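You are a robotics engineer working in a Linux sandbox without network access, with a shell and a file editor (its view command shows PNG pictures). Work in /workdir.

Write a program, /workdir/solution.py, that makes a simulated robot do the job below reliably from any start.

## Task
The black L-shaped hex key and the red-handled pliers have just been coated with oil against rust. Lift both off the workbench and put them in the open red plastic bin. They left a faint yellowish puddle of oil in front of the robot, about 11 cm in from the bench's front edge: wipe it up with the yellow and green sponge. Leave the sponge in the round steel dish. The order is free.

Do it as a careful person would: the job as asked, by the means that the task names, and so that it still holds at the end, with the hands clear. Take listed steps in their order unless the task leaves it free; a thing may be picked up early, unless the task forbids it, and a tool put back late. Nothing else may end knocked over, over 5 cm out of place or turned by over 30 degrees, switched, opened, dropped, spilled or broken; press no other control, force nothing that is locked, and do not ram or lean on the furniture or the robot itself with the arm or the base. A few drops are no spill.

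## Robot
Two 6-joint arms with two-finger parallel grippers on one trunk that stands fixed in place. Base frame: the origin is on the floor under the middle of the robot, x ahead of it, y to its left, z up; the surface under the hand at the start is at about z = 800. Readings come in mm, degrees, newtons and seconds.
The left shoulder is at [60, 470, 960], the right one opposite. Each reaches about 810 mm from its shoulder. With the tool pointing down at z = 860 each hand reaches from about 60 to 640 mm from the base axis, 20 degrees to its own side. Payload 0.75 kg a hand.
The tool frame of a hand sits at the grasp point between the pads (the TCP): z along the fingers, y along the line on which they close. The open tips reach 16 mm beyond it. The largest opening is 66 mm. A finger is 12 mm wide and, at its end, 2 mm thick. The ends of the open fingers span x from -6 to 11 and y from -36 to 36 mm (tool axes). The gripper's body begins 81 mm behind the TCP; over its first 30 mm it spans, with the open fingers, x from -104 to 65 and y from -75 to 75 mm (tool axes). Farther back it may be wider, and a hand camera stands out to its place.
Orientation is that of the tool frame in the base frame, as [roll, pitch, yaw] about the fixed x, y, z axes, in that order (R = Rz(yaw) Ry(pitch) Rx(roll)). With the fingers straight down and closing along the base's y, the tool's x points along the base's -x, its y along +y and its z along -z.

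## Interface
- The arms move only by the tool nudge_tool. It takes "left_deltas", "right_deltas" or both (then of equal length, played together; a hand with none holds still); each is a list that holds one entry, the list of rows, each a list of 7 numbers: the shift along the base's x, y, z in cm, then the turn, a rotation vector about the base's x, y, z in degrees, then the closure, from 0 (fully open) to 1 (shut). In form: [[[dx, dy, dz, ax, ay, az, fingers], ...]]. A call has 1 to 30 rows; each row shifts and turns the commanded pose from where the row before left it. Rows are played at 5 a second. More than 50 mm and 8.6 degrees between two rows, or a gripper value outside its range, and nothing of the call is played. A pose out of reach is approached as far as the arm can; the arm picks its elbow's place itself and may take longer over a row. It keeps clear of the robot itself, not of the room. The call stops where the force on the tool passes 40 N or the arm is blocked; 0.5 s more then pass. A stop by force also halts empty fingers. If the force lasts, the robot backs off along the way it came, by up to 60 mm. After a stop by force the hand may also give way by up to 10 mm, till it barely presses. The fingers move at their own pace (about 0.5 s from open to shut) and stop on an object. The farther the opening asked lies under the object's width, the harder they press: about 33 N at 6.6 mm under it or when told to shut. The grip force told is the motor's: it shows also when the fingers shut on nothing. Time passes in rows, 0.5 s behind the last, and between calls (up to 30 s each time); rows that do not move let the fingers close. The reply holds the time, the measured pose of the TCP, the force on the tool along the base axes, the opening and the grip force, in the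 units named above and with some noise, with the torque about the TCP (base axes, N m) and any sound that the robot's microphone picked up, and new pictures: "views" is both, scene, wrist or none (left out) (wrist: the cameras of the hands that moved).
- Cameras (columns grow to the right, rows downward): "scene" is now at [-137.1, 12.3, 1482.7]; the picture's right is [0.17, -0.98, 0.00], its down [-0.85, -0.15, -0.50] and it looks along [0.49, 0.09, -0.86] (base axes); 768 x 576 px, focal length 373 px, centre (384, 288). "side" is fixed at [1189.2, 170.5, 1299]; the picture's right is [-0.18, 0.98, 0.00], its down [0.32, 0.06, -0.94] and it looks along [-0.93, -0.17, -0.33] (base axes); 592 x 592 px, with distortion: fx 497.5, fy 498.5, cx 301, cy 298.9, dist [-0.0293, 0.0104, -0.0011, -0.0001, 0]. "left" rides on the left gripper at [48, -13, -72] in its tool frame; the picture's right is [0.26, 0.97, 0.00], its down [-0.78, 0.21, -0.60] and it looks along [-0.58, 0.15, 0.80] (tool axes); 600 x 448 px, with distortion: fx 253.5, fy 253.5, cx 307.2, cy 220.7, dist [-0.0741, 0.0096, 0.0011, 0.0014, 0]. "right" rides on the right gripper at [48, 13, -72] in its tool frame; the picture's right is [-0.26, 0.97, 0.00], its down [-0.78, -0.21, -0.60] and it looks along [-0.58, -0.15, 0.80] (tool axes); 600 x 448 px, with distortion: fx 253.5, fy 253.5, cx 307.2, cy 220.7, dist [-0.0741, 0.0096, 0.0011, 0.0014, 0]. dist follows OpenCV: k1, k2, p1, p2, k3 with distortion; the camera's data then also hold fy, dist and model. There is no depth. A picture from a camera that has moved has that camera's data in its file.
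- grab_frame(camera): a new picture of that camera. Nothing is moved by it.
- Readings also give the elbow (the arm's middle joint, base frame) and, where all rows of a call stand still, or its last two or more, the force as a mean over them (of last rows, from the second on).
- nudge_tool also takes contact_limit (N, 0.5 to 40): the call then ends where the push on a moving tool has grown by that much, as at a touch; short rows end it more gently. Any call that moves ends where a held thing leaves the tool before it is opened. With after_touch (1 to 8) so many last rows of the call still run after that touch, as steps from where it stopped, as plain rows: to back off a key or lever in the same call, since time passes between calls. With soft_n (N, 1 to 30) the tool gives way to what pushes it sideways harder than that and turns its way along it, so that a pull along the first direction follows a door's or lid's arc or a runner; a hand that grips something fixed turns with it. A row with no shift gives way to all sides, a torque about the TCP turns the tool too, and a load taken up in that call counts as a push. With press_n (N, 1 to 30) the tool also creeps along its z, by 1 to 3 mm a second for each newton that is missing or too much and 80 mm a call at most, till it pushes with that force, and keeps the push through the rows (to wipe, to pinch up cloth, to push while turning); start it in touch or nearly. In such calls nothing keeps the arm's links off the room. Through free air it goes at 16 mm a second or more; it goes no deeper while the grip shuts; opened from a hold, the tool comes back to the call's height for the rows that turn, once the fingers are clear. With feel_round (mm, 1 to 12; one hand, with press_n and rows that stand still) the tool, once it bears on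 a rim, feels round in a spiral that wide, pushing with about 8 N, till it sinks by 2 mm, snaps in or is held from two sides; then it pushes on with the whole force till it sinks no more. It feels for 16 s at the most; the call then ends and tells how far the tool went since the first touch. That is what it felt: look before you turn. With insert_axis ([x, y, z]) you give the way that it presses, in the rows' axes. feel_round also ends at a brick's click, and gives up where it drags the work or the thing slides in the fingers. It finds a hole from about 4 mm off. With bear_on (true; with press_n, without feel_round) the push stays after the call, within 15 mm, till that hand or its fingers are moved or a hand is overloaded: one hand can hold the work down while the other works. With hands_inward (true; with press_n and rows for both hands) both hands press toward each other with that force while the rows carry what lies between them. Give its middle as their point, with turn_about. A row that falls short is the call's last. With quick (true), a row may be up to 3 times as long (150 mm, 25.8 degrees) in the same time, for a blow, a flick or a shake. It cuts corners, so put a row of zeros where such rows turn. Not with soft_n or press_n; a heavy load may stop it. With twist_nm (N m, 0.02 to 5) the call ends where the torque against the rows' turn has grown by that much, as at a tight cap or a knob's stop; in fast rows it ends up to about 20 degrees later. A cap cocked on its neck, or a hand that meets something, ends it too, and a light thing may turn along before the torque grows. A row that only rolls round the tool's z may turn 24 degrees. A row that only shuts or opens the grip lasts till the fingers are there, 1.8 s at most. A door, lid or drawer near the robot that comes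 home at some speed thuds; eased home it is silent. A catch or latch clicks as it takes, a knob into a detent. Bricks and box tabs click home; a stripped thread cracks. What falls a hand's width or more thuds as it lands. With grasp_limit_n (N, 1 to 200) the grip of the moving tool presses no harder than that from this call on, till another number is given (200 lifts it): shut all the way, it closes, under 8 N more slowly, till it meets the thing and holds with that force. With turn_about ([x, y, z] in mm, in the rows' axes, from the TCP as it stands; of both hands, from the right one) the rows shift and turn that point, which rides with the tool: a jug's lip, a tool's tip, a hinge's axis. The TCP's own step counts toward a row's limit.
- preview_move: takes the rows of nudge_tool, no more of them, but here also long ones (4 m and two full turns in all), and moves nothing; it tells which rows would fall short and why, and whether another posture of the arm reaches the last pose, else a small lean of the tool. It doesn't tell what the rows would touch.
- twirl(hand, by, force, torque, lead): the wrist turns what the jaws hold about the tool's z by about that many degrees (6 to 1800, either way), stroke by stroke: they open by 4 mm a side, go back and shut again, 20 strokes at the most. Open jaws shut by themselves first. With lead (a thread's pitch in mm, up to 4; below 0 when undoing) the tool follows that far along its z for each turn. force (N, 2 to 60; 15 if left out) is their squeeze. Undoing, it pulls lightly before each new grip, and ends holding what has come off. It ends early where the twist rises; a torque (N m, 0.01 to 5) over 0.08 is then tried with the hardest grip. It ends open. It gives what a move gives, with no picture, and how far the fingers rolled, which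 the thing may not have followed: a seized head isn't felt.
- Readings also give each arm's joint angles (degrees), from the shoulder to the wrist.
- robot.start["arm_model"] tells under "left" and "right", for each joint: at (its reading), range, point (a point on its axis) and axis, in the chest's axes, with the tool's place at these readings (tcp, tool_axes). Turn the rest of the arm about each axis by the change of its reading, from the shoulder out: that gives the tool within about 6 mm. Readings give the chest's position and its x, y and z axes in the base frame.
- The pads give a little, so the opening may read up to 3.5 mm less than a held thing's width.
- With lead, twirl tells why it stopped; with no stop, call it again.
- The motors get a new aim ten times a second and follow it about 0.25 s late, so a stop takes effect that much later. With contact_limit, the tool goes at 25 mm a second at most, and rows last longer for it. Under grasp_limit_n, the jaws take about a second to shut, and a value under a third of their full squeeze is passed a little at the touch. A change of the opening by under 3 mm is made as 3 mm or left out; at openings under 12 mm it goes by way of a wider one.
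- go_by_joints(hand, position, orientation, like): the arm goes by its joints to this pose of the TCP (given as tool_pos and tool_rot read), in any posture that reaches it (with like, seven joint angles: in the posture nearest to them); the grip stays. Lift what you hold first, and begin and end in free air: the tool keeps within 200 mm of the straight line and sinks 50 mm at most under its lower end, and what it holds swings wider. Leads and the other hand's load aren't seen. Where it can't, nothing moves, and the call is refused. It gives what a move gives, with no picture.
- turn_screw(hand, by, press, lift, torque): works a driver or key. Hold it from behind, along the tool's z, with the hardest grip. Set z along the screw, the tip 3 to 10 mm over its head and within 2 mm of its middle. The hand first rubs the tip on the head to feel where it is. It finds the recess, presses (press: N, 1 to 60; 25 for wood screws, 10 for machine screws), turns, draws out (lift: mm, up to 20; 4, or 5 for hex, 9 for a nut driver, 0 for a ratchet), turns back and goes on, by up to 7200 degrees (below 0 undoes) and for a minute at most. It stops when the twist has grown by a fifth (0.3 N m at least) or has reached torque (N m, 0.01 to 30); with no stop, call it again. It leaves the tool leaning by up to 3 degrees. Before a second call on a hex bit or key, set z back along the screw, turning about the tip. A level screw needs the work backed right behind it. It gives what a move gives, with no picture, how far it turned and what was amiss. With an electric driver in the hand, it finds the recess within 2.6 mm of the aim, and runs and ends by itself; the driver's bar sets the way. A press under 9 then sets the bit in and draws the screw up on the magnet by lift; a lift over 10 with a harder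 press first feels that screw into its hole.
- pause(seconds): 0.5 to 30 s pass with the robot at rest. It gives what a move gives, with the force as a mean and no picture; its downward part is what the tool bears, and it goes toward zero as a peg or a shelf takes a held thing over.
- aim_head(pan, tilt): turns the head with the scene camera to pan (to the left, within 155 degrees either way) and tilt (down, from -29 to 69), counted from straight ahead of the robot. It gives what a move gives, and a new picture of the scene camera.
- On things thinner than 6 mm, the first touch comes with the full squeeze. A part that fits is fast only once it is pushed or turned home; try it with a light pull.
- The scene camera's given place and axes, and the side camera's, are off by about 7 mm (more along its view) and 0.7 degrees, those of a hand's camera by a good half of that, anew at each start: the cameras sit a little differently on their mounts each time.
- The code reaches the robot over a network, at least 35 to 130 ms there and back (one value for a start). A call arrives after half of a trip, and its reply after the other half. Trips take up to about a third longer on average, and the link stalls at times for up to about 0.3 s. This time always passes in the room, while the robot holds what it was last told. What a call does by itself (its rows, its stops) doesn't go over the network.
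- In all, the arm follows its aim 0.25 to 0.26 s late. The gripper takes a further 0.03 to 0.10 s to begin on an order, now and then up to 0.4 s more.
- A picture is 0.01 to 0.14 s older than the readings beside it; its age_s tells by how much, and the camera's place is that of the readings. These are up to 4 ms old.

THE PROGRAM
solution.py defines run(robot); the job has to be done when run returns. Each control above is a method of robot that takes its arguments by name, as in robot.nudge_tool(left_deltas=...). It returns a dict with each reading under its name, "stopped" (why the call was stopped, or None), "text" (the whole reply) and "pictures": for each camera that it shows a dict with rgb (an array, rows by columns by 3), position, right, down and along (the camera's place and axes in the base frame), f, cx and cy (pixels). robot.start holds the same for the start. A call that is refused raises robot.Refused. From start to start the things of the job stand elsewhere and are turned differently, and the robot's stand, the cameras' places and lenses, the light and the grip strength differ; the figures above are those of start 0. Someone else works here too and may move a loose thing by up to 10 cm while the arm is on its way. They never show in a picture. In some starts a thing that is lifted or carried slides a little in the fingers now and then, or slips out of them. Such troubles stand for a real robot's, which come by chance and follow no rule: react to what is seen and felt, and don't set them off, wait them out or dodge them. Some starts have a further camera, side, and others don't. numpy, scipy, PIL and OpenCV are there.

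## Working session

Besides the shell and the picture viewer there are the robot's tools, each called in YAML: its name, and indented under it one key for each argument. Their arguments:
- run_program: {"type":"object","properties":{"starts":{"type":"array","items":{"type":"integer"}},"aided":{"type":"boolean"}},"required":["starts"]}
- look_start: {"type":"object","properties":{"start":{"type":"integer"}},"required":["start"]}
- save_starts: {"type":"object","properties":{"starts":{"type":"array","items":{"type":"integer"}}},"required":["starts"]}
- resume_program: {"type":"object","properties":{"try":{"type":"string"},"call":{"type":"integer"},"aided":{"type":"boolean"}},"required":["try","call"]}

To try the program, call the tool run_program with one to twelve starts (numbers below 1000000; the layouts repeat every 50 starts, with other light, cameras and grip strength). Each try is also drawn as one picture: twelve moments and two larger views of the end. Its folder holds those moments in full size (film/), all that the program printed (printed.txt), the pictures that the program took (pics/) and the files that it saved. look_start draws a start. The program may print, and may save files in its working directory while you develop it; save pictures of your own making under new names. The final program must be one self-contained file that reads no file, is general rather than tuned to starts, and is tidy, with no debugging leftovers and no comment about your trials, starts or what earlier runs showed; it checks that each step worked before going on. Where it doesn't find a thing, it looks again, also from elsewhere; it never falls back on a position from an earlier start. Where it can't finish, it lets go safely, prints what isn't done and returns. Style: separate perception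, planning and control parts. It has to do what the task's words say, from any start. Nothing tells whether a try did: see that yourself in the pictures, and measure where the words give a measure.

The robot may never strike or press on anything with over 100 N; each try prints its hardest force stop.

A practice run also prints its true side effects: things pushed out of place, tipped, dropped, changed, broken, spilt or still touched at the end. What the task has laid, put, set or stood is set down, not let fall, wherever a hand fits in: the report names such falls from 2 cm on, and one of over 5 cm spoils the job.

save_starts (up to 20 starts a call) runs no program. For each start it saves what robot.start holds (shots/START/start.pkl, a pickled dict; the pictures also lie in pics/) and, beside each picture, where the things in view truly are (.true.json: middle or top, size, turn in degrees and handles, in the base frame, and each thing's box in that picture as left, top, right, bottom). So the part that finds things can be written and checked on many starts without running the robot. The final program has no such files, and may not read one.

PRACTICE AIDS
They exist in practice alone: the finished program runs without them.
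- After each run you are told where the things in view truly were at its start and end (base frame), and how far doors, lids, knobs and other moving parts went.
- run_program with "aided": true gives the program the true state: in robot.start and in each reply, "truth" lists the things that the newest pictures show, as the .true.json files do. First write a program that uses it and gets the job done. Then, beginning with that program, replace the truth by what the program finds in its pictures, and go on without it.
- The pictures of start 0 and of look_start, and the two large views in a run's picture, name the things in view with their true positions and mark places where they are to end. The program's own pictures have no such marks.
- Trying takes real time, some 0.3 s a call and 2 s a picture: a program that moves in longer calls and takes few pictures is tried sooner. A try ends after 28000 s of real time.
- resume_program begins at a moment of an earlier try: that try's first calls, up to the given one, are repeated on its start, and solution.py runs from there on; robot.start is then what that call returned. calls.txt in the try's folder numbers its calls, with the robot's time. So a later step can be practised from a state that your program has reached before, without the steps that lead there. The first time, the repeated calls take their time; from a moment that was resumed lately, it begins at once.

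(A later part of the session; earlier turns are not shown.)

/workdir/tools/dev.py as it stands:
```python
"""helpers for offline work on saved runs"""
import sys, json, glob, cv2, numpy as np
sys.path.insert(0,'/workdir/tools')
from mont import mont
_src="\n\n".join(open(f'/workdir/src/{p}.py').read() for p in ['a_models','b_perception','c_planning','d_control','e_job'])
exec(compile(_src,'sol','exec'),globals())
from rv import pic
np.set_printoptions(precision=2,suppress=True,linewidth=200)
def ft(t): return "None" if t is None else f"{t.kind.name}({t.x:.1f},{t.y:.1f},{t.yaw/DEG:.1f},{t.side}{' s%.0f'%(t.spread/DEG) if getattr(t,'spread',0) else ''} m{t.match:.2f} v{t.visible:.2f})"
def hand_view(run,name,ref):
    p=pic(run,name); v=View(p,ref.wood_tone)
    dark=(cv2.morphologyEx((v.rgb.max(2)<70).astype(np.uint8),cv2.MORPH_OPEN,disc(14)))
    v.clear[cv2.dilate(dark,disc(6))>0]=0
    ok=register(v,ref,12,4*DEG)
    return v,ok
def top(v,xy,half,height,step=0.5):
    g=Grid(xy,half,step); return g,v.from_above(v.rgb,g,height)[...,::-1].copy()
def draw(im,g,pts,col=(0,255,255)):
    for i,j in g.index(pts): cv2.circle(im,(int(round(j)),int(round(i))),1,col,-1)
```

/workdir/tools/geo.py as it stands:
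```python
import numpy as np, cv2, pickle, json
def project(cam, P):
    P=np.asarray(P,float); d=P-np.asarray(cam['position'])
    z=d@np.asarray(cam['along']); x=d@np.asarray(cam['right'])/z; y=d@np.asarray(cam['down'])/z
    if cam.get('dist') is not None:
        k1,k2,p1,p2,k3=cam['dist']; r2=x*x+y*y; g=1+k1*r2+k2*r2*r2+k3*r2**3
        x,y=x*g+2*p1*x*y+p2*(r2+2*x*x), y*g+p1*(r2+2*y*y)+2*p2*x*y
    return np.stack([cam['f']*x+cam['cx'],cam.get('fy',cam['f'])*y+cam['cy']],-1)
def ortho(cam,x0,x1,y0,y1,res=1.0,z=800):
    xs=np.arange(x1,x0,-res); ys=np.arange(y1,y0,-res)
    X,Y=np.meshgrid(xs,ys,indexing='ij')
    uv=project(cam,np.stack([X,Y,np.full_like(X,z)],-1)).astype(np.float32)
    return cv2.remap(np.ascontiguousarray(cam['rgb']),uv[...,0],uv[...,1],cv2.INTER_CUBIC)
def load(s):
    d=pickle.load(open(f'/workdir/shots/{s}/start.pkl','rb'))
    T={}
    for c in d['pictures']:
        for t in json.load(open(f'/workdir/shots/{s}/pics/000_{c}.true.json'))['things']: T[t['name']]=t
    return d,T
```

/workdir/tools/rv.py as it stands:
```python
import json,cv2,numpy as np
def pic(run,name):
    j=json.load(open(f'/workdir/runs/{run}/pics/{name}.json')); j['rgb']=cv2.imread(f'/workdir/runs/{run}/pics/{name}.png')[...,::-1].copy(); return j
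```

```bash
cd /workdir && cat src/d_control.py; cat tools/t_oil7.py tools/t_wipes.py; cat src/z_smear.py src/z_dev.py
```

```text
# ======================================================================================
# Control
# ======================================================================================

class Setback(Exception):
    """A step didn't work; the job looks again and goes on from what it finds."""


class Impasse(Setback):
    """A setback that another try is unlikely to get over."""


class Link:
    """The robot and its newest readings."""

    def __init__(self, robot):
        self.robot, self.reply = robot, robot.start

    def call(self, control, **arguments):
        try:
            self.reply = getattr(self.robot, control)(**arguments)
        except self.robot.Refused as refusal:
            raise Setback(f"the robot refused a call: {refusal}") from refusal
        return self.reply

    def head_picture(self):
        return self.robot.grab_frame(camera="scene")["pictures"]["scene"]


class Hand:
    """A hand, moved in the working frame: its readings are corrected by what its camera sees."""

    SLACK = 16.0     # of a lift is lost to the joints' friction
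    FRICTION = 6.0   # N that a hand reads as upward push while it sinks through free air
    STIFFNESS = 0.5  # N more push for each mm that the command lies deeper

    def __init__(self, link, arm):
        self.link, self.arm = link, arm
        self.shift, self.twist = np.zeros(3), np.eye(3)
        self.camera_offsets = []
        self.aside = 0.6 * arm.sign    # along the tool's y, from where the camera sees the sponge to where it is
        self.opening = MAX_OPENING
        self.stopped = None
        self.grip = None
        self.firm = None    # width of the grip, for as long as it can be trusted

    def reading(self, name):
        return np.array(self.link.reply[f"{self.arm.name}_{name}"], float)

    def _as_read(self):
        tool = Rotation.from_euler("xyz", self.reading("tool_rot"), degrees=True).as_matrix()
        return self.reading("tool_pos"), tool

    @property
    def pose(self):
        tcp, tool = self._as_read()
        return self.arm.unwound(as_pose(tcp + tool @ TIP + self.shift, self.twist @ tool))

    @property
    def points(self):
        if not self.grip:
            return hand_points(self.arm.sign, self.opening)
        return np.vstack([self.grip.points(self.arm, True), self.grip.dangling])

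    def _near_parts(self):
        parts = [part - TIP for part in finger_parts(self.reading("width"))]
        return parts + [self.grip.load] if self.grip else parts

    def solids(self):
        """The arm, the hand and its load as convex point sets."""
        pose = self.pose
        tool, joint = orientation(pose), corners(*[(-35, 35)] * 3)
        parts = self._near_parts() + [part - TIP for part in body_parts(self.arm.sign)]
        ends = (self.arm.shoulder, self.arm.shoulder + self.arm.wrist(pose[:3], tool))
        links = [np.vstack([joint + self.reading("elbow"), joint + end]) for end in ends]
        return [part @ tool.T + pose[:3] for part in parts] + links

    def _send(self, rows, **options):
        closure = float(1 - self.opening / MAX_OPENING)
        deltas = [[[*map(float, row), closure] for row in rows]]
        return self.link.call("nudge_tool", **{f"{self.arm.name}_deltas": deltas}, **options)["stopped"]

    def _check_grip(self):
        """Fingers that have lost their load close; those that were only loose for a moment don't."""
        def changed():
            return self.firm and abs(self.reading("width") - self.firm) > self.grip.hold.give

        if changed() or self.reading("gripper_force") < 1.5 or self.link.reply["stopped"]:
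            self._send(np.zeros((6, 6)))
        name = self.grip.kind.name
        if self.reading("width") < 3.5:
            self.grip = self.firm = None
            raise Setback(f"the {name} slipped out of the fingers")
        if changed():
            self.firm = None
            raise Setback(f"the {name} slid in the fingers")

    def _play(self, rows, **options):
        """False if the robot stopped before the last row."""
        stops = (self._send(rows[i:i + 30], **options) for i in range(0, len(rows), 30))
        self.stopped = next(filter(None, stops), None)
        if self.grip:
            self._check_grip()
        return not self.stopped

    def follow(self, poses, pace=25.0, **options):
        """Moves through the poses at pace mm a row; False if the robot stopped on the way."""
        chain = [self.pose]
        for pose in map(self.arm.unwound, poses):
            way = pose - chain[-1]
            count = max(np.linalg.norm(way[:3]) / pace, np.linalg.norm(way[3:]) / (min(pace, 25) * 0.3 * DEG))
            chain += list(np.linspace(chain[-1], pose, int(count) + 2)[1:])
        tools = [self.twist.T @ orientation(pose) for pose in chain]
        tcps = [pose[:3] - tool @ TIP for pose, tool in zip(chain, tools)]
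        turns = [Rotation.from_matrix(b @ a.T).as_rotvec(degrees=True) for a, b in zip(tools, tools[1:])]
        return self._play(np.hstack([np.diff(tcps, axis=0) / 10, turns]), **options)

    def move(self, poses, pace=25.0, **options):
        if not self.follow(poses, pace, **options):
            raise Setback(f"the {self.arm.name} arm was stopped: {self.stopped}")

    def lift(self, level):
        """Straight up; near the bench in short steps, since the hand swerves as its joints come loose."""
        spot = self.pose
        for _ in range(15):
            if self.pose[2] < min(level - 5, BENCH + 60):
                self.follow([at_level(spot, self.pose[2] + np.clip((level - self.pose[2]) / 2, 7, 12))], 8)
        for _ in range(3):
            if self.pose[2] < level - 5:
                self.move([self.arm.within_reach(at_level(spot, level + self.SLACK))], 20)

    def sink(self, goal, level, tolerance=np.inf):
        """Down over the goal in short steps, each taking out the error that is left.

        Ends at the level, within tolerance of the goal's line, or resting lightly on what bears the hand."""
        unmet = 0.0
        for _ in range(40):
            before = self.pose[2]
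            if before < level + 1.5 and np.linalg.norm(self.pose[:2] - goal[:2]) < tolerance or before < level - 4:
                return
            step = np.clip(before - level + 1, 0.5, 15 if before > level + 35 else 8)
            self.move([self.arm.within_reach(at_level(goal, before - step))], step / 2 + 0.5)
            gained, push = before - self.pose[2], self.reading("ft_force")[2] - self.FRICTION
            unmet = (gained < 0.7 * step) * unmet + step - gained
            if push > 4.5 and unmet > 0.5:
                self.move([at_level(self.pose, self.pose[2] + np.clip((push - 3) / self.STIFFNESS, 0, unmet))], 8)
                return

    def descend(self, goal, level, allowance, tolerance=np.inf):
        """Sinks to the level, or to a touch no more than allowance above it; a loose load may touch sooner."""
        self.sink(goal, level, tolerance)
        if self.pose[2] > level + allowance and (self.firm or not self.grip):
            self.firm = None
            raise Setback(f"the {self.arm.name} hand met something on its way down")

    def rub(self, goal):
        """Presses the load on the bench and slides it to the goal; returns how often the robot stopped.

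        Friction leaves the first stroke short, so a second one makes up the rest."""
        stops = 0
        for _ in range(2):
            if np.linalg.norm(self.pose[:2] - goal[:2]) > 6:
                stops += not self.follow([at_level(goal, self.pose[2])], 15, press_n=2, insert_axis=[0, 0, -1])
        return stops

    def shut(self, force):
        """Returns the width at which the fingers come to rest."""
        self.opening = 0.0
        for _ in range(2):
            self._play(np.zeros((4, 6)), grasp_limit_n=force)
        return float(self.reading("width"))

    def take_hold(self, grip):
        width = self.shut(grip.hold.force)
        if grip.hold.widths[0] < width < grip.hold.widths[1]:
            self.grip, self.firm = grip, width
        return bool(self.grip)

    def open(self, opening):
        self.opening, self.grip, self.firm = opening, None, None
        self._play(np.zeros((4, 6)), grasp_limit_n=FULL_FORCE)

    def open_rising(self, opening):
        """Opens once the hand has begun to rise, so that its first swerve is over."""
        self.grip = None
        self.lift(self.pose[2] + 10)
        self.open(opening)

    def look(self, reference):
        """The hand camera's view in the working frame; it also renews the correction of the readings."""
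        self._play(np.zeros((1, 6)), views="wrist")
        view = View(self.link.reply["pictures"][self.arm.name], reference.wood_tone)
        tcp, tool = self._as_read()
        if len(self.camera_offsets) < 5 and not self.grip and self.reading("width") > MAX_OPENING - 1:
            offset, contrast = camera_offset(view, tcp, tool, self.arm.sign)
            if contrast > 0.55:
                self.camera_offsets.append(offset)
        if self.camera_offsets:
            view.position = view.position + tool @ np.median(self.camera_offsets, axis=0)
        tip, axes = tcp + tool @ TIP, view.axes
        lever = view.position - tip
        view.hide([part @ tool.T + tip for part in self._near_parts()], 6)
        view.position, view.axes = tip + self.shift + self.twist @ lever, self.twist @ axes
        view.registered = register(view, reference, 10, 4 * DEG)
        self.twist = view.axes @ axes.T
        self.shift = view.position - self.twist @ lever - tip
        return view
import sys,os,time; sys.path.insert(0,'tools')
from t_oil5 import *
r='042_start42'
ref,th0=ref_of(r)
for t in th0: ref.hide(t.solids(),3)
edge=front_edge(ref); clutter=map_clutter(ref,edge)
vs,th,v=scene(r,triples(r)[0])
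film=oil_film(vs,th.values()); sm=oil_smears(vs,ref,th.values())
m,level=find_puddle(film,np.array([edge+110,0]),[t for t in th0 if t.kind in (KEY,PLIERS)])
bare=bare_bench(vs,th.values())
free=np.all([t.distance(OIL.points)>5 for t in th.values()],axis=0)
full=m|sm
sets={'old':widened(m,8),'smear':widened(full,8)}
ims=[];lab=[]
hv,ok=hand_view('043_start42','440_right',ref)
sets['rest']=widened(np.linalg.norm(OIL.points-(408,-22),axis=-1)<8,15)
terrain=Terrain(edge,clutter,[t for k,t in th.items() if k!=SPONGE])
for name,s in sets.items():
    oil=OIL.points[s]; t0=time.process_time()
    p=plan_sponging(th[SPONGE],oil,th[DISH],terrain); w=plan_wipe(p.arm,p.grip,oil,terrain)
    if not w: print(name,'no plan'); continue
    print(name,p.arm.name,'pick',round(p.cost,1),p.grip.hold.point,p.grip.turn/DEG,p.grip.lean/DEG,'wipe',round(w.cost,1),w.pose[0,0,3]/DEG,round(time.process_time()-t0,1))
    im=hv.from_above(hv.rgb,OIL,0)[...,::-1].copy(); cov=np.zeros(OIL.shape,bool)
    for a,b in w.pose:
        for q in np.linspace(a,b,30): cov|=p.grip.thing_at(q).distance(OIL.points)<0
    im=cv2.resize(im,None,fx=3,fy=3)
    for mask,col in ((s,(0,0,255)),(cov,(0,255,0)),(th[BIN].distance(OIL.points)<0,(255,255,0))):
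        cv2.drawContours(im,cv2.findContours(cv2.resize(mask.astype(np.uint8),None,fx=3,fy=3,interpolation=0),cv2.RETR_EXTERNAL,cv2.CHAIN_APPROX_NONE)[0],-1,col,1)
    ims.append(im[::-1,::-1][180:,420:900].copy()); lab.append(name)
mont(ims,3,'view/m.png',1,lab)
import sys,os,re; sys.path.insert(0,'tools')
from dev import *
from scipy.spatial import cKDTree
def binpts(b):
    P=[]
    for f in bin_faces()[1:]:
        u,v=np.meshgrid(np.linspace(0,1,60),np.linspace(0,1,40))
        u,v=u.reshape(-1,1),v.reshape(-1,1)
        P.append((f[0]*(1-u)+f[1]*u)*(1-v)+(f[3]*(1-u)+f[2]*u)*v)
    P=np.vstack(P); return np.c_[b.world(P[:,:2]),BENCH+P[:,2]]
rows=[]
for f in sorted(glob.glob('runs/0[2-9]*/log.txt')):
    if int(f[5:8])<int(sys.argv[1]): continue
    L=open(f).read().splitlines()
    bins=[(i,[float(x) for x in re.search(r'-> bin\(([-\d.]+),([-\d.]+),([-\d.]+)',l).groups()]) for i,l in enumerate(L) if re.search(r'-> bin\(',l)]
    for i,l in enumerate(L):
        if not l.startswith('WIPE'): continue
        m=re.match(r'WIPE (\w+) cost ([\d.]+) \[(.*?)\] \[(.*?)\] (.*)',l)
        arm=LEFT if m[1]=='left' else RIGHT; p=np.array(m[3].split(),float); a=np.array(m[4].split(),float)*DEG; ends=np.array(eval(m[5]))
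        j=next((k for k in range(i+1,len(L)) if 'press_n' in L[k] or L[k].startswith(('!!','WIPE','PUT','TAKE'))),None)
        if j is None or 'press_n' not in L[j]: continue
        b0=[b for k,b in bins if k<j]; b1=[b for k,b in bins if k>j]
        if not b0 or not b1: continue
        b0,b1=b0[-1],b1[0]
        B=Thing(BIN,b0[0],b0[1],b0[2]*DEG); tree=cKDTree(binpts(B))
        R=orientation(np.r_[p,a]); H=hand_points(arm.sign,50)@R.T
        best=(999,None); sp=999
        for s,e in ends:
            for q in np.linspace(s,e,20):
                d,k=tree.query(H+np.r_[q,p[2]-6],distance_upper_bound=60)
                if d.min()<best[0]: best=(d.min(),hand_points(arm.sign,50)[d.argmin()],(H+np.r_[q,p[2]-6])[d.argmin()]-tree.data[k[d.argmin()]])
                sp=min(sp,B.distance(Thing(SPONGE,*q,a[0]).world(SPONGE.footprint)).min())
        mv=np.hypot(b1[0]-b0[0],b1[1]-b0[1]); tr=abs((b1[2]-b0[2]+90)%180-90)
        rows.append((min(best[0],sp),f'{f[5:-8]:14s} cost {m[2]:>5} hand {best[0]:5.1f} {best[1]} {best[2] if best[1] is not None else ""} sponge {sp:5.1f} bin moved {mv:.1f} turned {tr:.1f}'))
for c,s in sorted(rows):
    if c<45: print(s)
print(len(rows))


def run(robot):
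    import json
    from PIL import Image
    job = Job(robot)
    w = job.worker
    w.in_bin = {KEY, PLIERS}
    w.map_bench()
    p = json.load(open("/workdir/runs/042_start42/pics/009_scene.json"))
    p["rgb"] = np.array(Image.open("/workdir/runs/042_start42/pics/009_scene.png").convert("RGB"))
    first = View(p)
    first.position, first.axes = first.position + w.head_error[:3], turned(w.head_error[3:]) @ first.axes
    for hand in w.hands.values():
        first.hide(hand.solids(), 8)
    job.drippers = [find(first, PLIERS)]
    for thing in [*w.things.values(), *job.drippers]:
        first.hide(thing.solids(), 3)
    w.reference = first
    job.clean()
    print(job.undone())
    view = w.look(w.hand_over(np.array((400.0, -30.0))))
    cv2.imwrite("top.png", view.from_above(view.rgb, Grid((400, -40), (120, 140), 0.4), 0)[::-1, ::-1, ::-1])
    w.withdraw()


# ---------------------------------------------------------------- development only
import time as _time, traceback as _tb, builtins as _b
np.set_printoptions(precision=1, suppress=True, linewidth=220)
_out = open("log.txt", "w")
def _log(*a): _b.print(*a, file=_out, flush=True)
def print(*a): _b.print(f"[#{_n[0]}]", *a); _log("!!", *a)
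def _fp(p): return f"{np.asarray(p)[:3]} {np.asarray(p)[3:] / DEG}"
def _ft(t): return "None" if t is None else f"{t.kind.name}{[k is t.kind for k in SPONGE_POSTURES].index(True) if t.kind == SPONGE else ""}({t.x:.1f},{t.y:.1f},{t.yaw / DEG:.1f},{t.side}{" s%.0f" % (t.spread / DEG) if t.spread else ""} m{t.match:.2f} v{t.visible:.2f})"
def _fg(g): return f"{g.kind.name} at {g.hold.point} turn {g.turn / DEG:.0f} lean {g.lean / DEG:.0f} roll {g.roll / DEG:.0f} open {g.opening}"
def _wrap(owner, name, after):
    inner = getattr(owner, name) if not isinstance(owner, dict) else owner[name]
    def outer(*a, **k):
        t = _time.process_time()
        r = inner(*a, **k)
        after(r, _time.process_time() - t, *a, **k)
        return r
    owner.__setitem__(name, outer) if isinstance(owner, dict) else setattr(owner, name, outer)
def _before(owner, name, before):
    inner = getattr(owner, name)
    def outer(*a, **k):
        before(*a, **k)
        return inner(*a, **k)
    setattr(owner, name, outer)
_n = [0]
def _call(r, dt, link, control, **k):
    _n[0] += 1
    h = "left" if "left_deltas" in k else "right"
    extra = {a: b for a, b in k.items() if "deltas" not in a}
    if control == "nudge_tool":
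        rows = np.array(k[h + "_deltas"][0])
        _log(f"    #{_n[0]} t{r['t']:.0f} {h} {len(rows)} rows {rows[:, :3].sum(0) * 10} {extra or ''} -> w {r[h + '_width']} g {r[h + '_gripper_force']} F {r[h + '_ft_force']}", ("STOP " + r["stopped"][:110]) if r["stopped"] else "",
              "".join(" | " + l for l in r["text"].splitlines() if "sound" in l.lower() or "hear" in l.lower()))
    if "truth" in r and r.get("pictures"):
        _log("      truth", "; ".join(f"{t['name'][-6:]} {np.array(t['centre'])} y{t.get('yaw')} t{t.get('tilt')}" for t in r["truth"] if t["name"] in ("hex key", "pliers", "sponge", "parts bin", "steel parts dish")))
_wrap(Link, "call", _call)
_wrap(Link, "head_picture", lambda r, dt, link: _n.__setitem__(0, _n[0] + 1))
_wrap(Hand, "follow", lambda r, dt, h, poses, *a, **k: _log(f"      goal {_fp(h.arm.unwound(poses[-1]))} err {_fp(h.pose - h.arm.unwound(poses[-1]))}"))
_ok = [None]
_wrap(globals(), "register", lambda r, *a: _ok.__setitem__(0, r))
_wrap(Hand, "look", lambda r, dt, h, ref: _log(f"  look {h.arm.name} ok={_ok[0]} shift {h.shift} twist {Rotation.from_matrix(h.twist).as_rotvec(degrees=True)} pose {_fp(h.pose)} offs {h.camera_offsets[-1:]}"))
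_wrap(Worker, "survey", lambda r, dt, j: _log(f"  survey #{_n[0]} moved={r}", " ".join(_ft(t) for t in j.things.values()) if r else ""))
_wrap(globals(), "track", lambda r, dt, v, t, *a: _log(f"  track {_ft(t)} -> {_ft(r)}"))
_wrap(globals(), "shows_in_bin", lambda r, dt, v, k, b: _log(f"  in bin {k.name} {r} {_ft(find_flat(v, PLIERS_ON_RED if k is PLIERS else k, b.xy, 90, BIN_FLOOR + 2))}"))
_wrap(globals(), "find_puddle", lambda r, dt, *a: _log(f"  puddle {OIL.points[r[0]].mean(0)} area {r[0].sum() * 4} strength {r[1]:.3f}"))
_wrap(globals(), "sponge_hangs", lambda r, dt, v, p, fl: _log(f"  hangs {r} #{_n[0]} z {p[2]:.0f} area", v.from_above(broad_patches(v.colours["green"] + v.colours["yellow"]), Grid(p, 110, 1.0), fl + 32).sum()))
_wrap(globals(), "denting_finger", lambda r, dt, v, p: _log(f"  dent {r} #{_n[0]}"))
_before(Hand, "open_rising", lambda h, o: _log(f"  RELEASE sponge from z {h.pose[2]:.1f}"))
_wrap(globals(), "oil_left", lambda r, dt, film, sm, p, s: _log(f"  smears {sm.sum() * 4} oil left {r.sum() * 4} mm2; film max {film[p].max():.3f} mean {film[p].mean():.3f} of {s:.3f}"))
_k = [0]
def _film(r, dt, *a):
    _k[0] += 1
    im = cv2.cvtColor(np.clip(r / 0.08 * 255, 0, 255).astype(np.uint8), cv2.COLOR_GRAY2BGR)
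    cv2.imwrite(f"oil{_k[0]}.png", im[::-1, ::-1])
_wrap(globals(), "oil_film", _film)
_wrap(globals(), "map_clutter", lambda r, dt, v, e: (cv2.imwrite("ground.png", np.clip(r, 0, 255).astype(np.uint8)[::-1, ::-1]), _log(f"  edge {e}")))
def _held(v, dt, h, ref):
    if h.grip:
        im = v.rgb[..., ::-1].copy(); p = h.pose
        n = len(h.grip.load) // 2
        for x, y in v.project((h.grip.load[:n] + h.grip.load[n:]) / 2 @ orientation(p).T + p[:3]): cv2.circle(im, (int(x), int(y)), 2, (0, 255, 255), -1)
        cv2.imwrite(f"held{_n[0]:03d}.png", im)
_wrap(Hand, "look", _held)
_before(Hand, "open", lambda h, o: h.grip and _log(f"  RELEASE {h.grip.kind.name} z {h.pose[2]:.1f} load low {(h.grip.load @ orientation(h.pose).T)[:, 2].min() + h.pose[2]:.0f} high {(h.grip.load @ orientation(h.pose).T)[:, 2].max() + h.pose[2]:.0f}"))
_before(Worker, "take", lambda w, plan: _log(f"TAKE {plan.arm.name} {_fg(plan.grip)} cost {plan.cost:.1f} {_fp(plan.pose)}"))
_before(Worker, "set_down", lambda w, plan, *a: _log(f"PUT {plan.arm.name} {plan.grip.kind.name} cost {plan.cost:.1f} {_fp(plan.pose)}"))
_before(Worker, "wipe", lambda w, plan: _log(f"WIPE {plan.arm.name} cost {plan.cost:.1f} {_fp(plan.pose[0, 0])} {plan.pose[..., :2].round().tolist()}"))
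_before(Worker, "search", lambda w, kind: _log(f"SEARCH {kind.name}"))
_carry = Job.carry_out
def _carry_out(job):
    try:
        _carry(job)
    except Exception:
        print(_tb.format_exc()); raise
Job.carry_out = _carry_out
_wrap(globals(), "mount_error", lambda r, dt, h, looks: _log(f"  MOUNT {r[:3]} {r[3:] / DEG} from {len(looks)} {dt:.1f}s"))
```

```bash
cd /workdir && grep -n "^def \|^class " src/b_perception.py && sed -n '/^def bench_tones/,$p' src/b_perception.py; diff src_v040/c_planning.py src/c_planning.py
```

```text
5:class Grid:
25:def disc(radius):
30:def blur(image, sigma):
35:def masked_blur(image, mask, sigma):
39:def climb(score, start, steps, tolerance=0.02):
48:class View:
118:def wood_grain(view, grid, finest):
128:def match_patches(grain, shows, reference, reference_shows, reach, size=26):
147:def grid_under(view):
152:def on_bench(position, rays, change):
158:def tempered(misses, likeness, scale):
164:def register(view, reference, doubt, doubt_angle):
193:def mount_error(head, looks):
216:def camera_offset(view, tcp, tool, sign):
243:def template(mark, radius):
253:def evidence(view, mark, grid, floor):
268:def refine_flat(view, thing):
297:def find_flat(view, kind, middle, half, floor):
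320:def refine_solid(view, thing, doubt=80.0, size=200):
354:def find_solid(view, kind, middle, half, floor):
369:def refine(view, thing):
373:def find(view, kind, middle=ZONE_MIDDLE, half=ZONE_HALF, floor=0.0):
379:def track(view, known, middle=ZONE_MIDDLE, half=ZONE_HALF):
388:def follow_up(view, kind, known):
394:def shows_in_bin(view, kind, box):
400:def broad_patches(colour):
405:def denting_finger(view, pose):
419:def sponge_hangs(view, pose, floor):
432:def widened(mask, by):
436:def bench_tones(views):
440:def bare_bench(views, things):
447:def oil_film(views, things):
458:def oil_smears(views, first, things):
468:def find_puddle(film, expected, sources):
482:def oil_left(film, smears, puddle, strength):
494:def front_edge(view):
503:def map_clutter(view, edge):
def bench_tones(views):
    return np.moveaxis(np.mean([view.from_above(view.tones, OIL, 0) for view in views], axis=0), -1, 0)


def bare_bench(views, things):
    bare = np.min([view.from_above(view.colours["wood"] * view.clear, OIL, 0) for view in views], axis=0) > 0.99
    for thing in things:
        bare &= thing.distance(OIL.points) > thing.kind.height / 6
    return cv2.erode(bare.astype(np.uint8), disc(1)) > 0


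def oil_film(views, things):
    """How much yellower than the rest of its plank the bare bench is."""
    (red, blue, light), bare = bench_tones(views), bare_bench(views, things)
    bare &= masked_blur(light, bare, 3) > masked_blur(light, bare, 40) - 0.3    # not in shadow
    bare &= masked_blur(red, bare, 3) < masked_blur(red, bare, 40) + 0.025     # nor lit by something red
    blue, film = masked_blur(blue, bare, 1.2), np.zeros(OIL.shape)
    for _ in range(3):
        film = masked_blur(blue, bare & (film < 0.015), (2, 25)) - blue
    return cv2.morphologyEx(film * bare, cv2.MORPH_OPEN, disc(2))


def oil_smears(views, first, things):
    """Where the bench has grown yellower, and no redder, since the first view, and where that may go on unseen.

    A tool that is shoved through the puddle drags oil along, too thinly to show in one picture."""
    change, bare = bench_tones(views) - bench_tones([first]), bare_bench([*views, first], things)
    red, blue, _ = (masked_blur(tone - np.median(tone[bare]), bare, 1.5) for tone in change)
    seen = cv2.morphologyEx((bare & (blue < -0.03) & (red < 0)).astype(np.uint8), cv2.MORPH_OPEN, disc(2)) > 0
    return seen | (widened(seen, 20) & ~bare)


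def find_puddle(film, expected, sources):
    """The strongest patch of film, by preference where the things lay that dripped, and how strong it is."""
    likely = 0.5 * ramp(np.linalg.norm(OIL.points - expected, axis=-1), 350, 180)
    for thing in sources:
        likely = np.maximum(likely, ramp(thing.distance(OIL.points), 120, 20))
    peak = np.unravel_index((blur(film, 8) * likely).argmax(), OIL.shape)
    distance = np.linalg.norm(OIL.points - OIL.xy(peak), axis=-1)
    strength = np.percentile(film[distance < 20], 75)
    least = np.maximum(0.4 * strength, 1.5 * FAINTEST_OIL * (distance > 70))
    oily = ((film > least) & (distance < 150)) | (distance < 20)
    _, labels = cv2.connectedComponents(widened(oily, 6).astype(np.uint8))
    return labels == labels[peak], strength


def oil_left(film, smears, puddle, strength):
    """Where oil still shows in and round the puddle; specks don't count."""
    oily = (smears | (film > max(0.35 * strength, FAINTEST_OIL))) & widened(puddle, 15)
    return cv2.morphologyEx(oily.astype(np.uint8), cv2.MORPH_OPEN, disc(2)) > 0


# ---- the bench and what else stands on it --------------------------------------------

GROUND = Grid((450, 0), (500, 900), 2.0)
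OVERHANG = 44.0


def front_edge(view):
    """The x of the bench's front edge, where its top gives way to something darker."""
    grid = Grid((300, 0), (140, 300), 2.0)
    light = view.from_above(view.tones[..., 2], grid, 0)
    profile = np.ma.median(np.ma.array(light, mask=view.from_above(view.clear, grid, 0) < 0.99), axis=1).filled(0)
    dark = np.convolve(profile < np.median(profile[-40:]) - 0.25, np.ones(5), "valid") == 5
    return grid.xy((np.flatnonzero(dark).max(initial=0) + 4, 0))[0]


def map_clutter(view, edge):
    """The most that can stand on the bench, from all that isn't wood. What is tall may overhang."""
    coarse = Grid(GROUND.xy(np.array(GROUND.shape) // 2), (500, 900), 4.0)
    x, y = np.moveaxis(coarse.points, -1, 0)
    light = view.tones[..., 2]
    large = cv2.morphologyEx(view.clear * (1 - view.colours["wood"]) * (light < 0.3), cv2.MORPH_OPEN, disc(2))
    small = (cv2.morphologyEx(light, cv2.MORPH_BLACKHAT, disc(8)) > 0.4) * cv2.erode(view.clear, disc(7))
    small = cv2.dilate(cv2.morphologyEx(small, cv2.MORPH_OPEN, np.ones((3, 3), np.uint8)), disc(3))
    other = cv2.morphologyEx(np.maximum(large, small), cv2.MORPH_CLOSE, disc(8))
    standing = (x > edge + 25) & ((np.abs(y) < ZONE_HALF[1]) | (x > ZONE_MIDDLE[0]))
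    heights = np.zeros(coarse.shape, np.float32)
    for height in range(0, 300, 10):
        standing &= view.from_above(other, coarse, height) > 0.5
        heights += 10 * standing
    heights = np.maximum(heights, cv2.dilate(heights * (heights > 100), disc(OVERHANG / coarse.step)))
    heights = np.maximum(heights, PLATFORM_HEIGHT * (x < PLATFORM_EDGE)).astype(np.float32)
    return cv2.resize(heights, GROUND.shape[::-1], interpolation=cv2.INTER_NEAREST)
236,237c236,237
< def plan_wipe(arm, grip, oil, terrain):
<     """Broadside strokes to and fro over the oily points; the plan's pose is the row of their ends."""
---
> def plan_strokes(arm, grip, oil, yaw, terrain):
>     """Broadside strokes of the sponge at one yaw, in lanes side by side; the plan's pose is the row of their ends."""
240,262c240,263
<     for yaw in np.arange(0, 2 * np.pi, 15 * DEG):
<         sponge = Thing(grip.kind, *oil.mean(0), yaw)
<         pose, local = grip.pose(sponge), sponge.local(oil)
<         (left, near), (right, far) = local.min(0), local.max(0)
<         inset = min(25, (right - left) / 2)
<         lanes = []
<         for lane in sorted(span(left + inset, right - inset, 40), key=abs):
<             stops = np.array([(lane, y) for y in span(near - 20, far + 20, step)])
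<             places = sponge.world(stops + grip.hold.point)
<             costs = strain(arm, pose, places) + skew(arm, pose, places)
<             costs[terrain.from_edge(grip.load @ orientation(pose).T, places) < -10] = np.inf
<             lanes.append((stops, places, costs, crowding(pose, places, points, terrain)))
<         for most_crowded in (0, 0.5, 2):
<             ends, cost, rubbed = [], 0.0, np.zeros(len(oil))
<             for stops, places, costs, crowded in lanes:
<                 run = longest_run(np.isfinite(costs) & (crowded <= most_crowded))
<                 if len(run) > 3:
<                     ends.append([np.r_[places[i], pose[2:]] for i in (run[0], run[-1])])
<                     cost += costs[run].mean()
<                     rubbed += step * (grip.kind.outline(local[:, None] - stops[run]) < -5).sum(1)
<             if ends:
<                 cost = cost / len(ends) + 2 * most_crowded + 60 * (1 - ramp(rubbed, 0, 30).mean())
<                 plans.append(Plan(cost, np.array(ends), arm, grip))
---
>     sponge = Thing(grip.kind, *oil.mean(0), yaw)
>     pose, local = grip.pose(sponge), sponge.local(oil)
>     (left, near), (right, far) = local.min(0), local.max(0)
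>     inset = min(25, (right - left) / 2)
>     usual, spare = sorted(span(left + inset, right - inset, 40), key=abs), [left + 42, right - 42]
>     lanes = []
>     for lane in usual + spare:
>         stops = np.array([(lane, y) for y in span(near - 20, far + 20, step)])
>         places = sponge.world(stops + grip.hold.point)
>         costs = strain(arm, pose, places) + skew(arm, pose, places)
>         costs[terrain.from_edge(grip.load @ orientation(pose).T, places) < -10] = np.inf
>         rubs = step * (grip.kind.outline(local[::3, None] - stops) < -5)
>         lanes.append((places, costs, crowding(pose, places, points, terrain), rubs))
>     for most_crowded in (0, 0.5, 2):
>         ends, cost, rubbed, missed = [], 0.0, 0.0, 1.0
>         for number, (places, costs, crowded, rubs) in enumerate(lanes):
>             run = longest_run(np.isfinite(costs) & (crowded <= most_crowded))
>             more = rubbed + rubs[:, run].sum(1)
>             fewer = 1 - ramp(more, 0, 30).mean()
>             if len(run) > 3 and (number < len(usual) or fewer < missed - 0.02):
>                 ends.append([np.r_[places[i], pose[2:]] for i in (run[0], run[-1])])
>                 cost, rubbed, missed = cost + costs[run].mean(), more, fewer
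>         if ends:
>             plans.append(Plan(cost / len(ends) + 2 * most_crowded + 60 * missed, np.array(ends), arm, grip))
263a265,270
> 
> 
> def plan_wipe(arm, grip, oil, terrain):
>     """The best strokes over those of the oily points that a sponge can get at."""
>     oil = oil[terrain.lowest(np.zeros((1, 3)), oil, 14) <= BENCH]
>     return cheapest(plan_strokes(arm, grip, oil, yaw, terrain) for yaw in np.arange(0, 2 * np.pi, 15 * DEG) if len(oil))
```

```bash
cd /workdir && ls runs | tail -8 && grep -n "WIPE\|survey\|!!\|STOP\|puddle\|smears\|TAKE\|PUT" runs/045*/log.txt | cut -c1-260; time python tools/t_wipes.py 20 | cut -c1-200 | head -40
```

```text
042_start42
042_start43
042_start44
043_start42
044_start253
044_start40
044_start42
045_start42
6:  survey #5 moved=True bin(356.5,119.8,105.6,1 m0.93 v1.00) sponge0(430.6,-225.1,147.3,1 m0.81 v1.00) dish(461.8,-404.1,-3.4,1 m0.76 v1.00)
11:  survey #7 moved=False 
12:  puddle [ 379.2 -108. ] area 5924 strength 0.048
13:TAKE right sponge at (0, 0) turn 180 lean -8 roll 0 open 66 cost 7.9 [ 430.6 -225.1  809. ] [327.3  -4.3  -6.7]
19:  survey #11 moved=False 
73:WIPE right cost 7.2 [303.6 -91.8 809. ] [465.    7.7   2.1] [[[304.0, -92.0], [469.0, -47.0]], [[312.0, -124.0], [478.0, -80.0]], [[321.0, -157.0], [487.0, -112.0]], [[299.0, -76.0], [458.0, -33.0]]]
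86:  survey #43 moved=False 
101:  survey #50 moved=False 
202:    #101 t492 right 2 rows [-25.   -0.1  -0. ] {'press_n': 2, 'insert_axis': [0, 0, -1]} -> w 38.6 g 7.4 F [-6.5, -8.2, 2.2] STOP stopped in row 2 (right hand): the force on the tool passed its limit at 40 N (the readings are from after the 
251:PUT right sponge cost 0.5 [ 461.8 -404.1  823. ] [375.    2.1  -7.7]
272:  survey #135 moved=True bin(306.1,115.0,24.0,1 m0.91 v1.00) dish(461.8,-404.1,-3.4,1 m0.76 v1.00)
273:!! Looking again: something on the bench has moved.
274:PUT right sponge cost 0.5 [ 461.8 -404.1  823. ] [375.    2.1  -7.7]
279:  survey #137 moved=False 
292:  survey #143 moved=False 
337:  survey #163 moved=True bin(306.1,115.0,24.0,1 m0.91 v1.00) sponge0(466.5,-414.5,-161.3,1 m0.77 v1.00) dish(461.8,-404.1,-3.4,1 m0.76 v1.00)
338:  smears 0 oil left 0 mm2; film max 0.020 mean -0.003 of 0.048
339:!! []
045_start42    cost   7.2 hand   4.4 [-111.  -23. -112.] [-0.97  0.42  4.31] sponge  10.6 bin moved 49.9 turned 81.7
044_start253   cost   7.2 hand   4.6 [-111.   23. -112.] [-1.39  0.1   4.36] sponge  16.7 bin moved 0.8 turned 0.1
038_start253   cost   4.6 hand  16.4 [-111.   23. -112.] [ 0.62  1.12 16.32] sponge  14.5 bin moved 1.1 turned 0.0
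021_start3     cost   4.8 hand  16.3 [-111.   23. -112.] [ 0.04 -0.65 16.26] sponge  30.5 bin moved 0.4 turned 0.1
033_start153   cost   4.9 hand  16.3 [-111.   23. -112.] [-0.   -0.88 16.26] sponge  28.6 bin moved 0.5 turned 0.2
032_start53    cost   4.9 hand  16.3 [-111.   23. -112.] [ 0.04 -1.57 16.26] sponge  31.3 bin moved 0.4 turned 0.4
024_start6     cost   0.1 hand  16.4 [-111.   23. -112.] [-0.8   1.84 16.23] sponge  23.5 bin moved 0.3 turned 0.0
029_start17    cost   2.8 hand  16.4 [-111.   23. -112.] [-0.34 -1.59 16.3 ] sponge  22.2 bin moved 0.6 turned 0.2
031_start54    cost   0.0 hand  16.4 [-111.   23. -112.] [ 1.1   0.96 16.32] sponge  23.8 bin moved 0.8 turned 0.0
033_start103   cost   5.0 hand  16.4 [-111.  -23. -112.] [-1.97 -1.22 16.26] sponge  27.1 bin moved 1.2 turned 0.4
020_start3     cost   5.2 hand  16.6 [-111.   23. -112.] [-0.11 -3.32 16.26] sponge  33.1 bin moved 0.9 turned 0.1
020_start3     cost   5.2 hand  16.6 [-111.   23. -112.] [-0.02 -3.52 16.26] sponge  33.3 bin moved 0.2 turned 0.0
020_start3     cost   5.2 hand  16.6 [-111.   23. -112.] [-0.02 -3.52 16.26] sponge  33.3 bin moved 0.3 turned 0.0
020_start3     cost   5.2 hand  16.7 [-111.   23. -112.] [-0.02 -3.75 16.26] sponge  33.6 bin moved 0.4 turned 0.1
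020_start3     cost   5.2 hand  16.7 [-111.   23. -112.] [-0.02 -3.85 16.26] sponge  33.7 bin moved 0.2 turned 0.1
020_start3     cost   5.2 hand  16.7 [-111.   23. -112.] [-0.02 -3.85 16.26] sponge  33.7 bin moved 0.3 turned 0.1
020_start3     cost   5.2 hand  16.8 [-111.   23. -112.] [-0.03 -4.07 16.26] sponge  33.9 bin moved 0.6 turned 0.2
020_start3     cost   5.2 hand  16.8 [-111.   23. -112.] [-0.02 -4.1  16.26] sponge  33.9 bin moved 0.3 turned 0.2
020_start3     cost   5.2 hand  16.8 [-111.   23. -112.] [-0.02 -4.1  16.26] sponge  33.9 bin moved 0.3 turned 0.2
020_start3     cost   5.2 hand  16.8 [-111.   23. -112.] [-0.02 -4.1  16.26] sponge  33.9 bin moved 0.9 turned 0.2
020_start3     cost   5.2 hand  16.8 [-111.   23. -112.] [ 0.07 -4.1  16.26] sponge  33.9 bin moved 0.6 turned 0.3
020_start3     cost   5.2 hand  16.8 [-111.   23. -112.] [ 0.07 -4.2  16.26] sponge  34.0 bin moved 0.2 turned 0.2
020_start3     cost   5.2 hand  16.8 [-111.   23. -112.] [ 0.07 -4.2  16.26] sponge  34.0 bin moved 0.2 turned 0.2
020_start3     cost   5.2 hand  16.8 [-111.   23. -112.] [ 0.07 -4.2  16.26] sponge  34.0 bin moved 0.6 turned 0.2
035_start203   cost  38.0 hand  18.2 [ 61.   2. -87.] [  0.02 -18.16   0.08] sponge  33.1 bin moved 0.1 turned 0.1
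044_start42    cost   0.5 hand  18.9 [-111.   23. -112.] [ 1.82 -9.45 16.32] sponge  28.4 bin moved 0.2 turned 0.0
032_start62    cost   8.0 hand  19.2 [ -24.15  -68.92 -117.  ] [18.26 -6.1  -0.11] sponge  55.5 bin moved 0.1 turned 0.1
031_start60    cost   5.4 hand  20.5 [-111.   23. -112.] [12.2  -2.25 16.32] sponge  19.7 bin moved 0.5 turned 0.2
036_start203   cost   5.6 hand  22.2 [-111.   23. -112.] [ -0.08 -15.03  16.32] sponge  21.1 bin moved 0.9 turned 0.1
031_start67    cost   0.1 hand  21.8 [-111.   23. -112.] [ -8.9  -11.43  16.32] sponge  43.8 bin moved 0.1 turned 0.0
038_start104   cost   0.6 hand  24.9 [-22.  76. -93.] [-10.3  -22.69  -1.19] sponge  46.8 bin moved 0.9 turned 0.3
038_start117   cost   0.1 hand  27.1 [-111.   23. -112.] [  6.02 -26.09   4.46] sponge  44.5 bin moved 0.3 turned 0.0
028_start13    cost   0.4 hand  27.2 [ -22.     76.   -100.08] [ -0.27 -27.19   0.  ] sponge  68.2 bin moved 0.1 turned 0.1
036_start127   cost   0.0 hand  27.6 [-111.   23. -112.] [20.52 -8.58 16.32] sponge  32.6 bin moved 1.0 turned 0.3
032_start56    cost   0.1 hand  27.7 [-112.71   23.   -115.71] [-13.13 -22.93   8.38] sponge  73.8 bin moved 0.2 turned 0.2
024_start7     cost   0.1 hand  28.6 [ -89.82   23.   -121.41] [ 21.27 -19.16  -0.59] sponge  49.6 bin moved 0.7 turned 0.3
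038_start106   cost   0.1 hand  29.0 [-112.71   23.   -115.71] [-13.05 -24.48   8.38] sponge  74.9 bin moved 0.8 turned 0.2
030_start27    cost   0.6 hand  29.3 [-112.71   23.   -115.71] [-10.28 -26.21   8.24] sponge  53.7 bin moved 0.2 turned 0.1
032_start57    cost   0.1 hand  31.3 [ -89.82   23.   -121.41] [ 23.75 -20.35  -0.59] sponge  50.2 bin moved 0.4 turned 0.1
039_start107   cost   0.1 hand  31.3 [ -89.82   23.   -121.41] [ 19.77 -24.29  -0.59] sponge  55.0 bin moved 1.1 turned 0.6
real	0m2.119s
user	0m2.231s
sys	0m0.074s
```

```bash
cd /workdir && cat tools/t_plan.py | head -60; cat tools/t_oil5.py | head -60; ls shots | wc -l; cat tools/dev.py
```

```text
import sys,time
sys.path.insert(0,'tools')
from geo import load
exec("\n".join(open(f'src/{p}.py').read() for p in ['a_models','b_perception','c_planning']))
np.set_printoptions(precision=0,suppress=True,linewidth=200)
def fg(p):
    if not p: return 'NONE'
    g=p.grip; return f"{p.arm.name[0]} {g.hold.point} t{g.turn/DEG:.0f} l{g.lean/DEG:.0f} r{g.roll/DEG:.0f} o{g.opening} c{p.cost:.1f}"
def things_of(T):
    c=T['sponge']['corners']; e=np.diff(np.array(c)[:3,:2],axis=0); e=e[np.argmax(np.linalg.norm(e,axis=1))]
    out={}
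    for k,n,loc,yaw,side in ((BIN,'parts bin',(0,0),T['parts bin']['yaw']-90,1),(KEY,'hex key',(53,16.5),T['hex key']['yaw']+90,-1),(PLIERS,'pliers',(-17,-7),T['pliers']['yaw'],1),(SPONGE,'sponge',(0,0),np.degrees(np.arctan2(e[1],e[0])),1),(DISH,'steel parts dish',(0,0),0,1)):
        t=Thing(k,0,0,yaw*DEG,side); out[k]=Thing(k,*(T[n]['centre'][:2]-t.world(loc)),yaw*DEG,side)
    return out
if __name__=='__main__':
  for s in map(int,sys.argv[1:]):
    d,T=load(s); th=things_of(T)
    v=View(d['pictures']['scene']); v.hide(th[BIN].solids(),8); ground=[front_edge(v),np.zeros(GROUND.shape,np.float32)]
    oil=th[PLIERS].world(np.array([-97,22])+Grid((0,0),40,5).points.reshape(-1,2)); oil=oil[np.linalg.norm(oil-oil.mean(0),axis=1)<42]
    out=f'{s:2d}'
    for kind in (KEY,PLIERS):
        t0=time.time(); thing=th.pop(kind); terrain=Terrain(*ground,th.values())
        picks=[p for arm in (LEFT,RIGHT) for p in plan_picks(arm,thing,terrain,9)]
        res=[(p,plan_delivery(p.arm,p.grip,th[BIN],terrain,thing.xy)) for p in picks]
        if not res: out+=' | NO PICK'; continue
        p,q=min(res,key=lambda r:r[0].cost+r[1].cost)
        out+=f" | {fg(p)} -> {q.cost:.1f} "+(f"{'bin' if th[BIN].distance(q.pose[:2])<0 else 'relay'} {q.pose[:3]} {q.pose[3:]/DEG}" if q else '')+f" {time.time()-t0:.0f}s"
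    t0=time.time(); thing=th.pop(SPONGE); terrain=Terrain(*ground,th.values())
    res=[(p,plan_wipe(p.arm,p.grip,oil,terrain),plan_dish(p.arm,p.grip,th[DISH],terrain)) for arm in (LEFT,RIGHT) for p in plan_picks(arm,thing,terrain,10)]
    p,w,q=min(res,key=lambda r:sum(x.cost for x in r))
    print(out,f"| {fg(p)} wipe {w.cost:.1f} dish {q.cost:.1f} {time.time()-t0:.0f}s",flush=True)
import sys,os; sys.path.insert(0,'tools')
from t_oil4 import *
def ref_of(r):
    n=sorted(int(os.path.basename(f).split('_')[0]) for f in glob.glob(f'runs/{r}/pics/*_scene.png'))
    k=[n[i+1] for i in range(len(n)-1) if n[i+1]-n[i]==1 and n[i]<20][-1]
    k=min(k,[n[i+1] for i in range(len(n)-1) if n[i+1]-n[i]==1 and n[i]<20][1]) if len([1 for i in range(len(n)-1) if n[i+1]-n[i]==1 and n[i]<20])>1 else k
    v=View(pic(r,f'{k:03d}_scene')); th=[]
    for kind in (BIN,SPONGE,DISH,PLIERS,KEY):
        t=find(v,kind)
        if t: th.append(t); v.hide(t.solids() if kind in (BIN,SPONGE) else [],1)
    return v,th
def bare_in(v): return v.from_above(v.colours['wood'],OIL,0)>0.99
def diff_film(vs,ref):
    now=np.mean([v.from_above(v.tones,OIL,0) for v in vs],axis=0)-ref.from_above(ref.tones,OIL,0)
    bare=np.min([bare_in(v) for v in vs+[ref]],axis=0)
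    bare=cv2.erode(bare.astype(np.uint8),disc(1))>0
    red,blue,light=[masked_blur(now[...,i],bare,1.5) for i in range(3)]
    out=[]
    for c in (red,blue,light):
        out.append((c-np.median(c[bare]))*bare)
    return out,bare
if __name__=='__main__':
    ims=[];lab=[]
    for r in sys.argv[1:]:
        ref,_=ref_of(r)
        for n in triples(r):
            vs,th,v=scene(r,n)
            (red,blue,light),bare=diff_film(vs,ref)
            for c,s in ((-blue,0.06),(red,0.06)):
                im=cv2.cvtColor(np.clip(128+c/s*128,0,255).astype(np.uint8),cv2.COLOR_GRAY2BGR); im[~bare]=(90,0,0)
                im=cv2.resize(im,None,fx=1.5,fy=1.5,interpolation=0)
                ims.append(im[::-1,::-1][50:,170:490].copy()); lab.append(f'{r[-2:]}')
    mont(ims,4,'view/m.png',1,lab)
30
"""helpers for offline work on saved runs"""
import sys, json, glob, cv2, numpy as np
sys.path.insert(0,'/workdir/tools')
from mont import mont
_src="\n\n".join(open(f'/workdir/src/{p}.py').read() for p in ['a_models','b_perception','c_planning','d_control','e_job'])
exec(compile(_src,'sol','exec'),globals())
from rv import pic
np.set_printoptions(precision=2,suppress=True,linewidth=200)
def ft(t): return "None" if t is None else f"{t.kind.name}({t.x:.1f},{t.y:.1f},{t.yaw/DEG:.1f},{t.side}{' s%.0f'%(t.spread/DEG) if getattr(t,'spread',0) else ''} m{t.match:.2f} v{t.visible:.2f})"
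def hand_view(run,name,ref):
    p=pic(run,name); v=View(p,ref.wood_tone)
    dark=(cv2.morphologyEx((v.rgb.max(2)<70).astype(np.uint8),cv2.MORPH_OPEN,disc(14)))
    v.clear[cv2.dilate(dark,disc(6))>0]=0
    ok=register(v,ref,12,4*DEG)
    return v,ok
def top(v,xy,half,height,step=0.5):
    g=Grid(xy,half,step); return g,v.from_above(v.rgb,g,height)[...,::-1].copy()
def draw(im,g,pts,col=(0,255,255)):
    for i,j in g.index(pts): cv2.circle(im,(int(round(j)),int(round(i))),1,col,-1)
```

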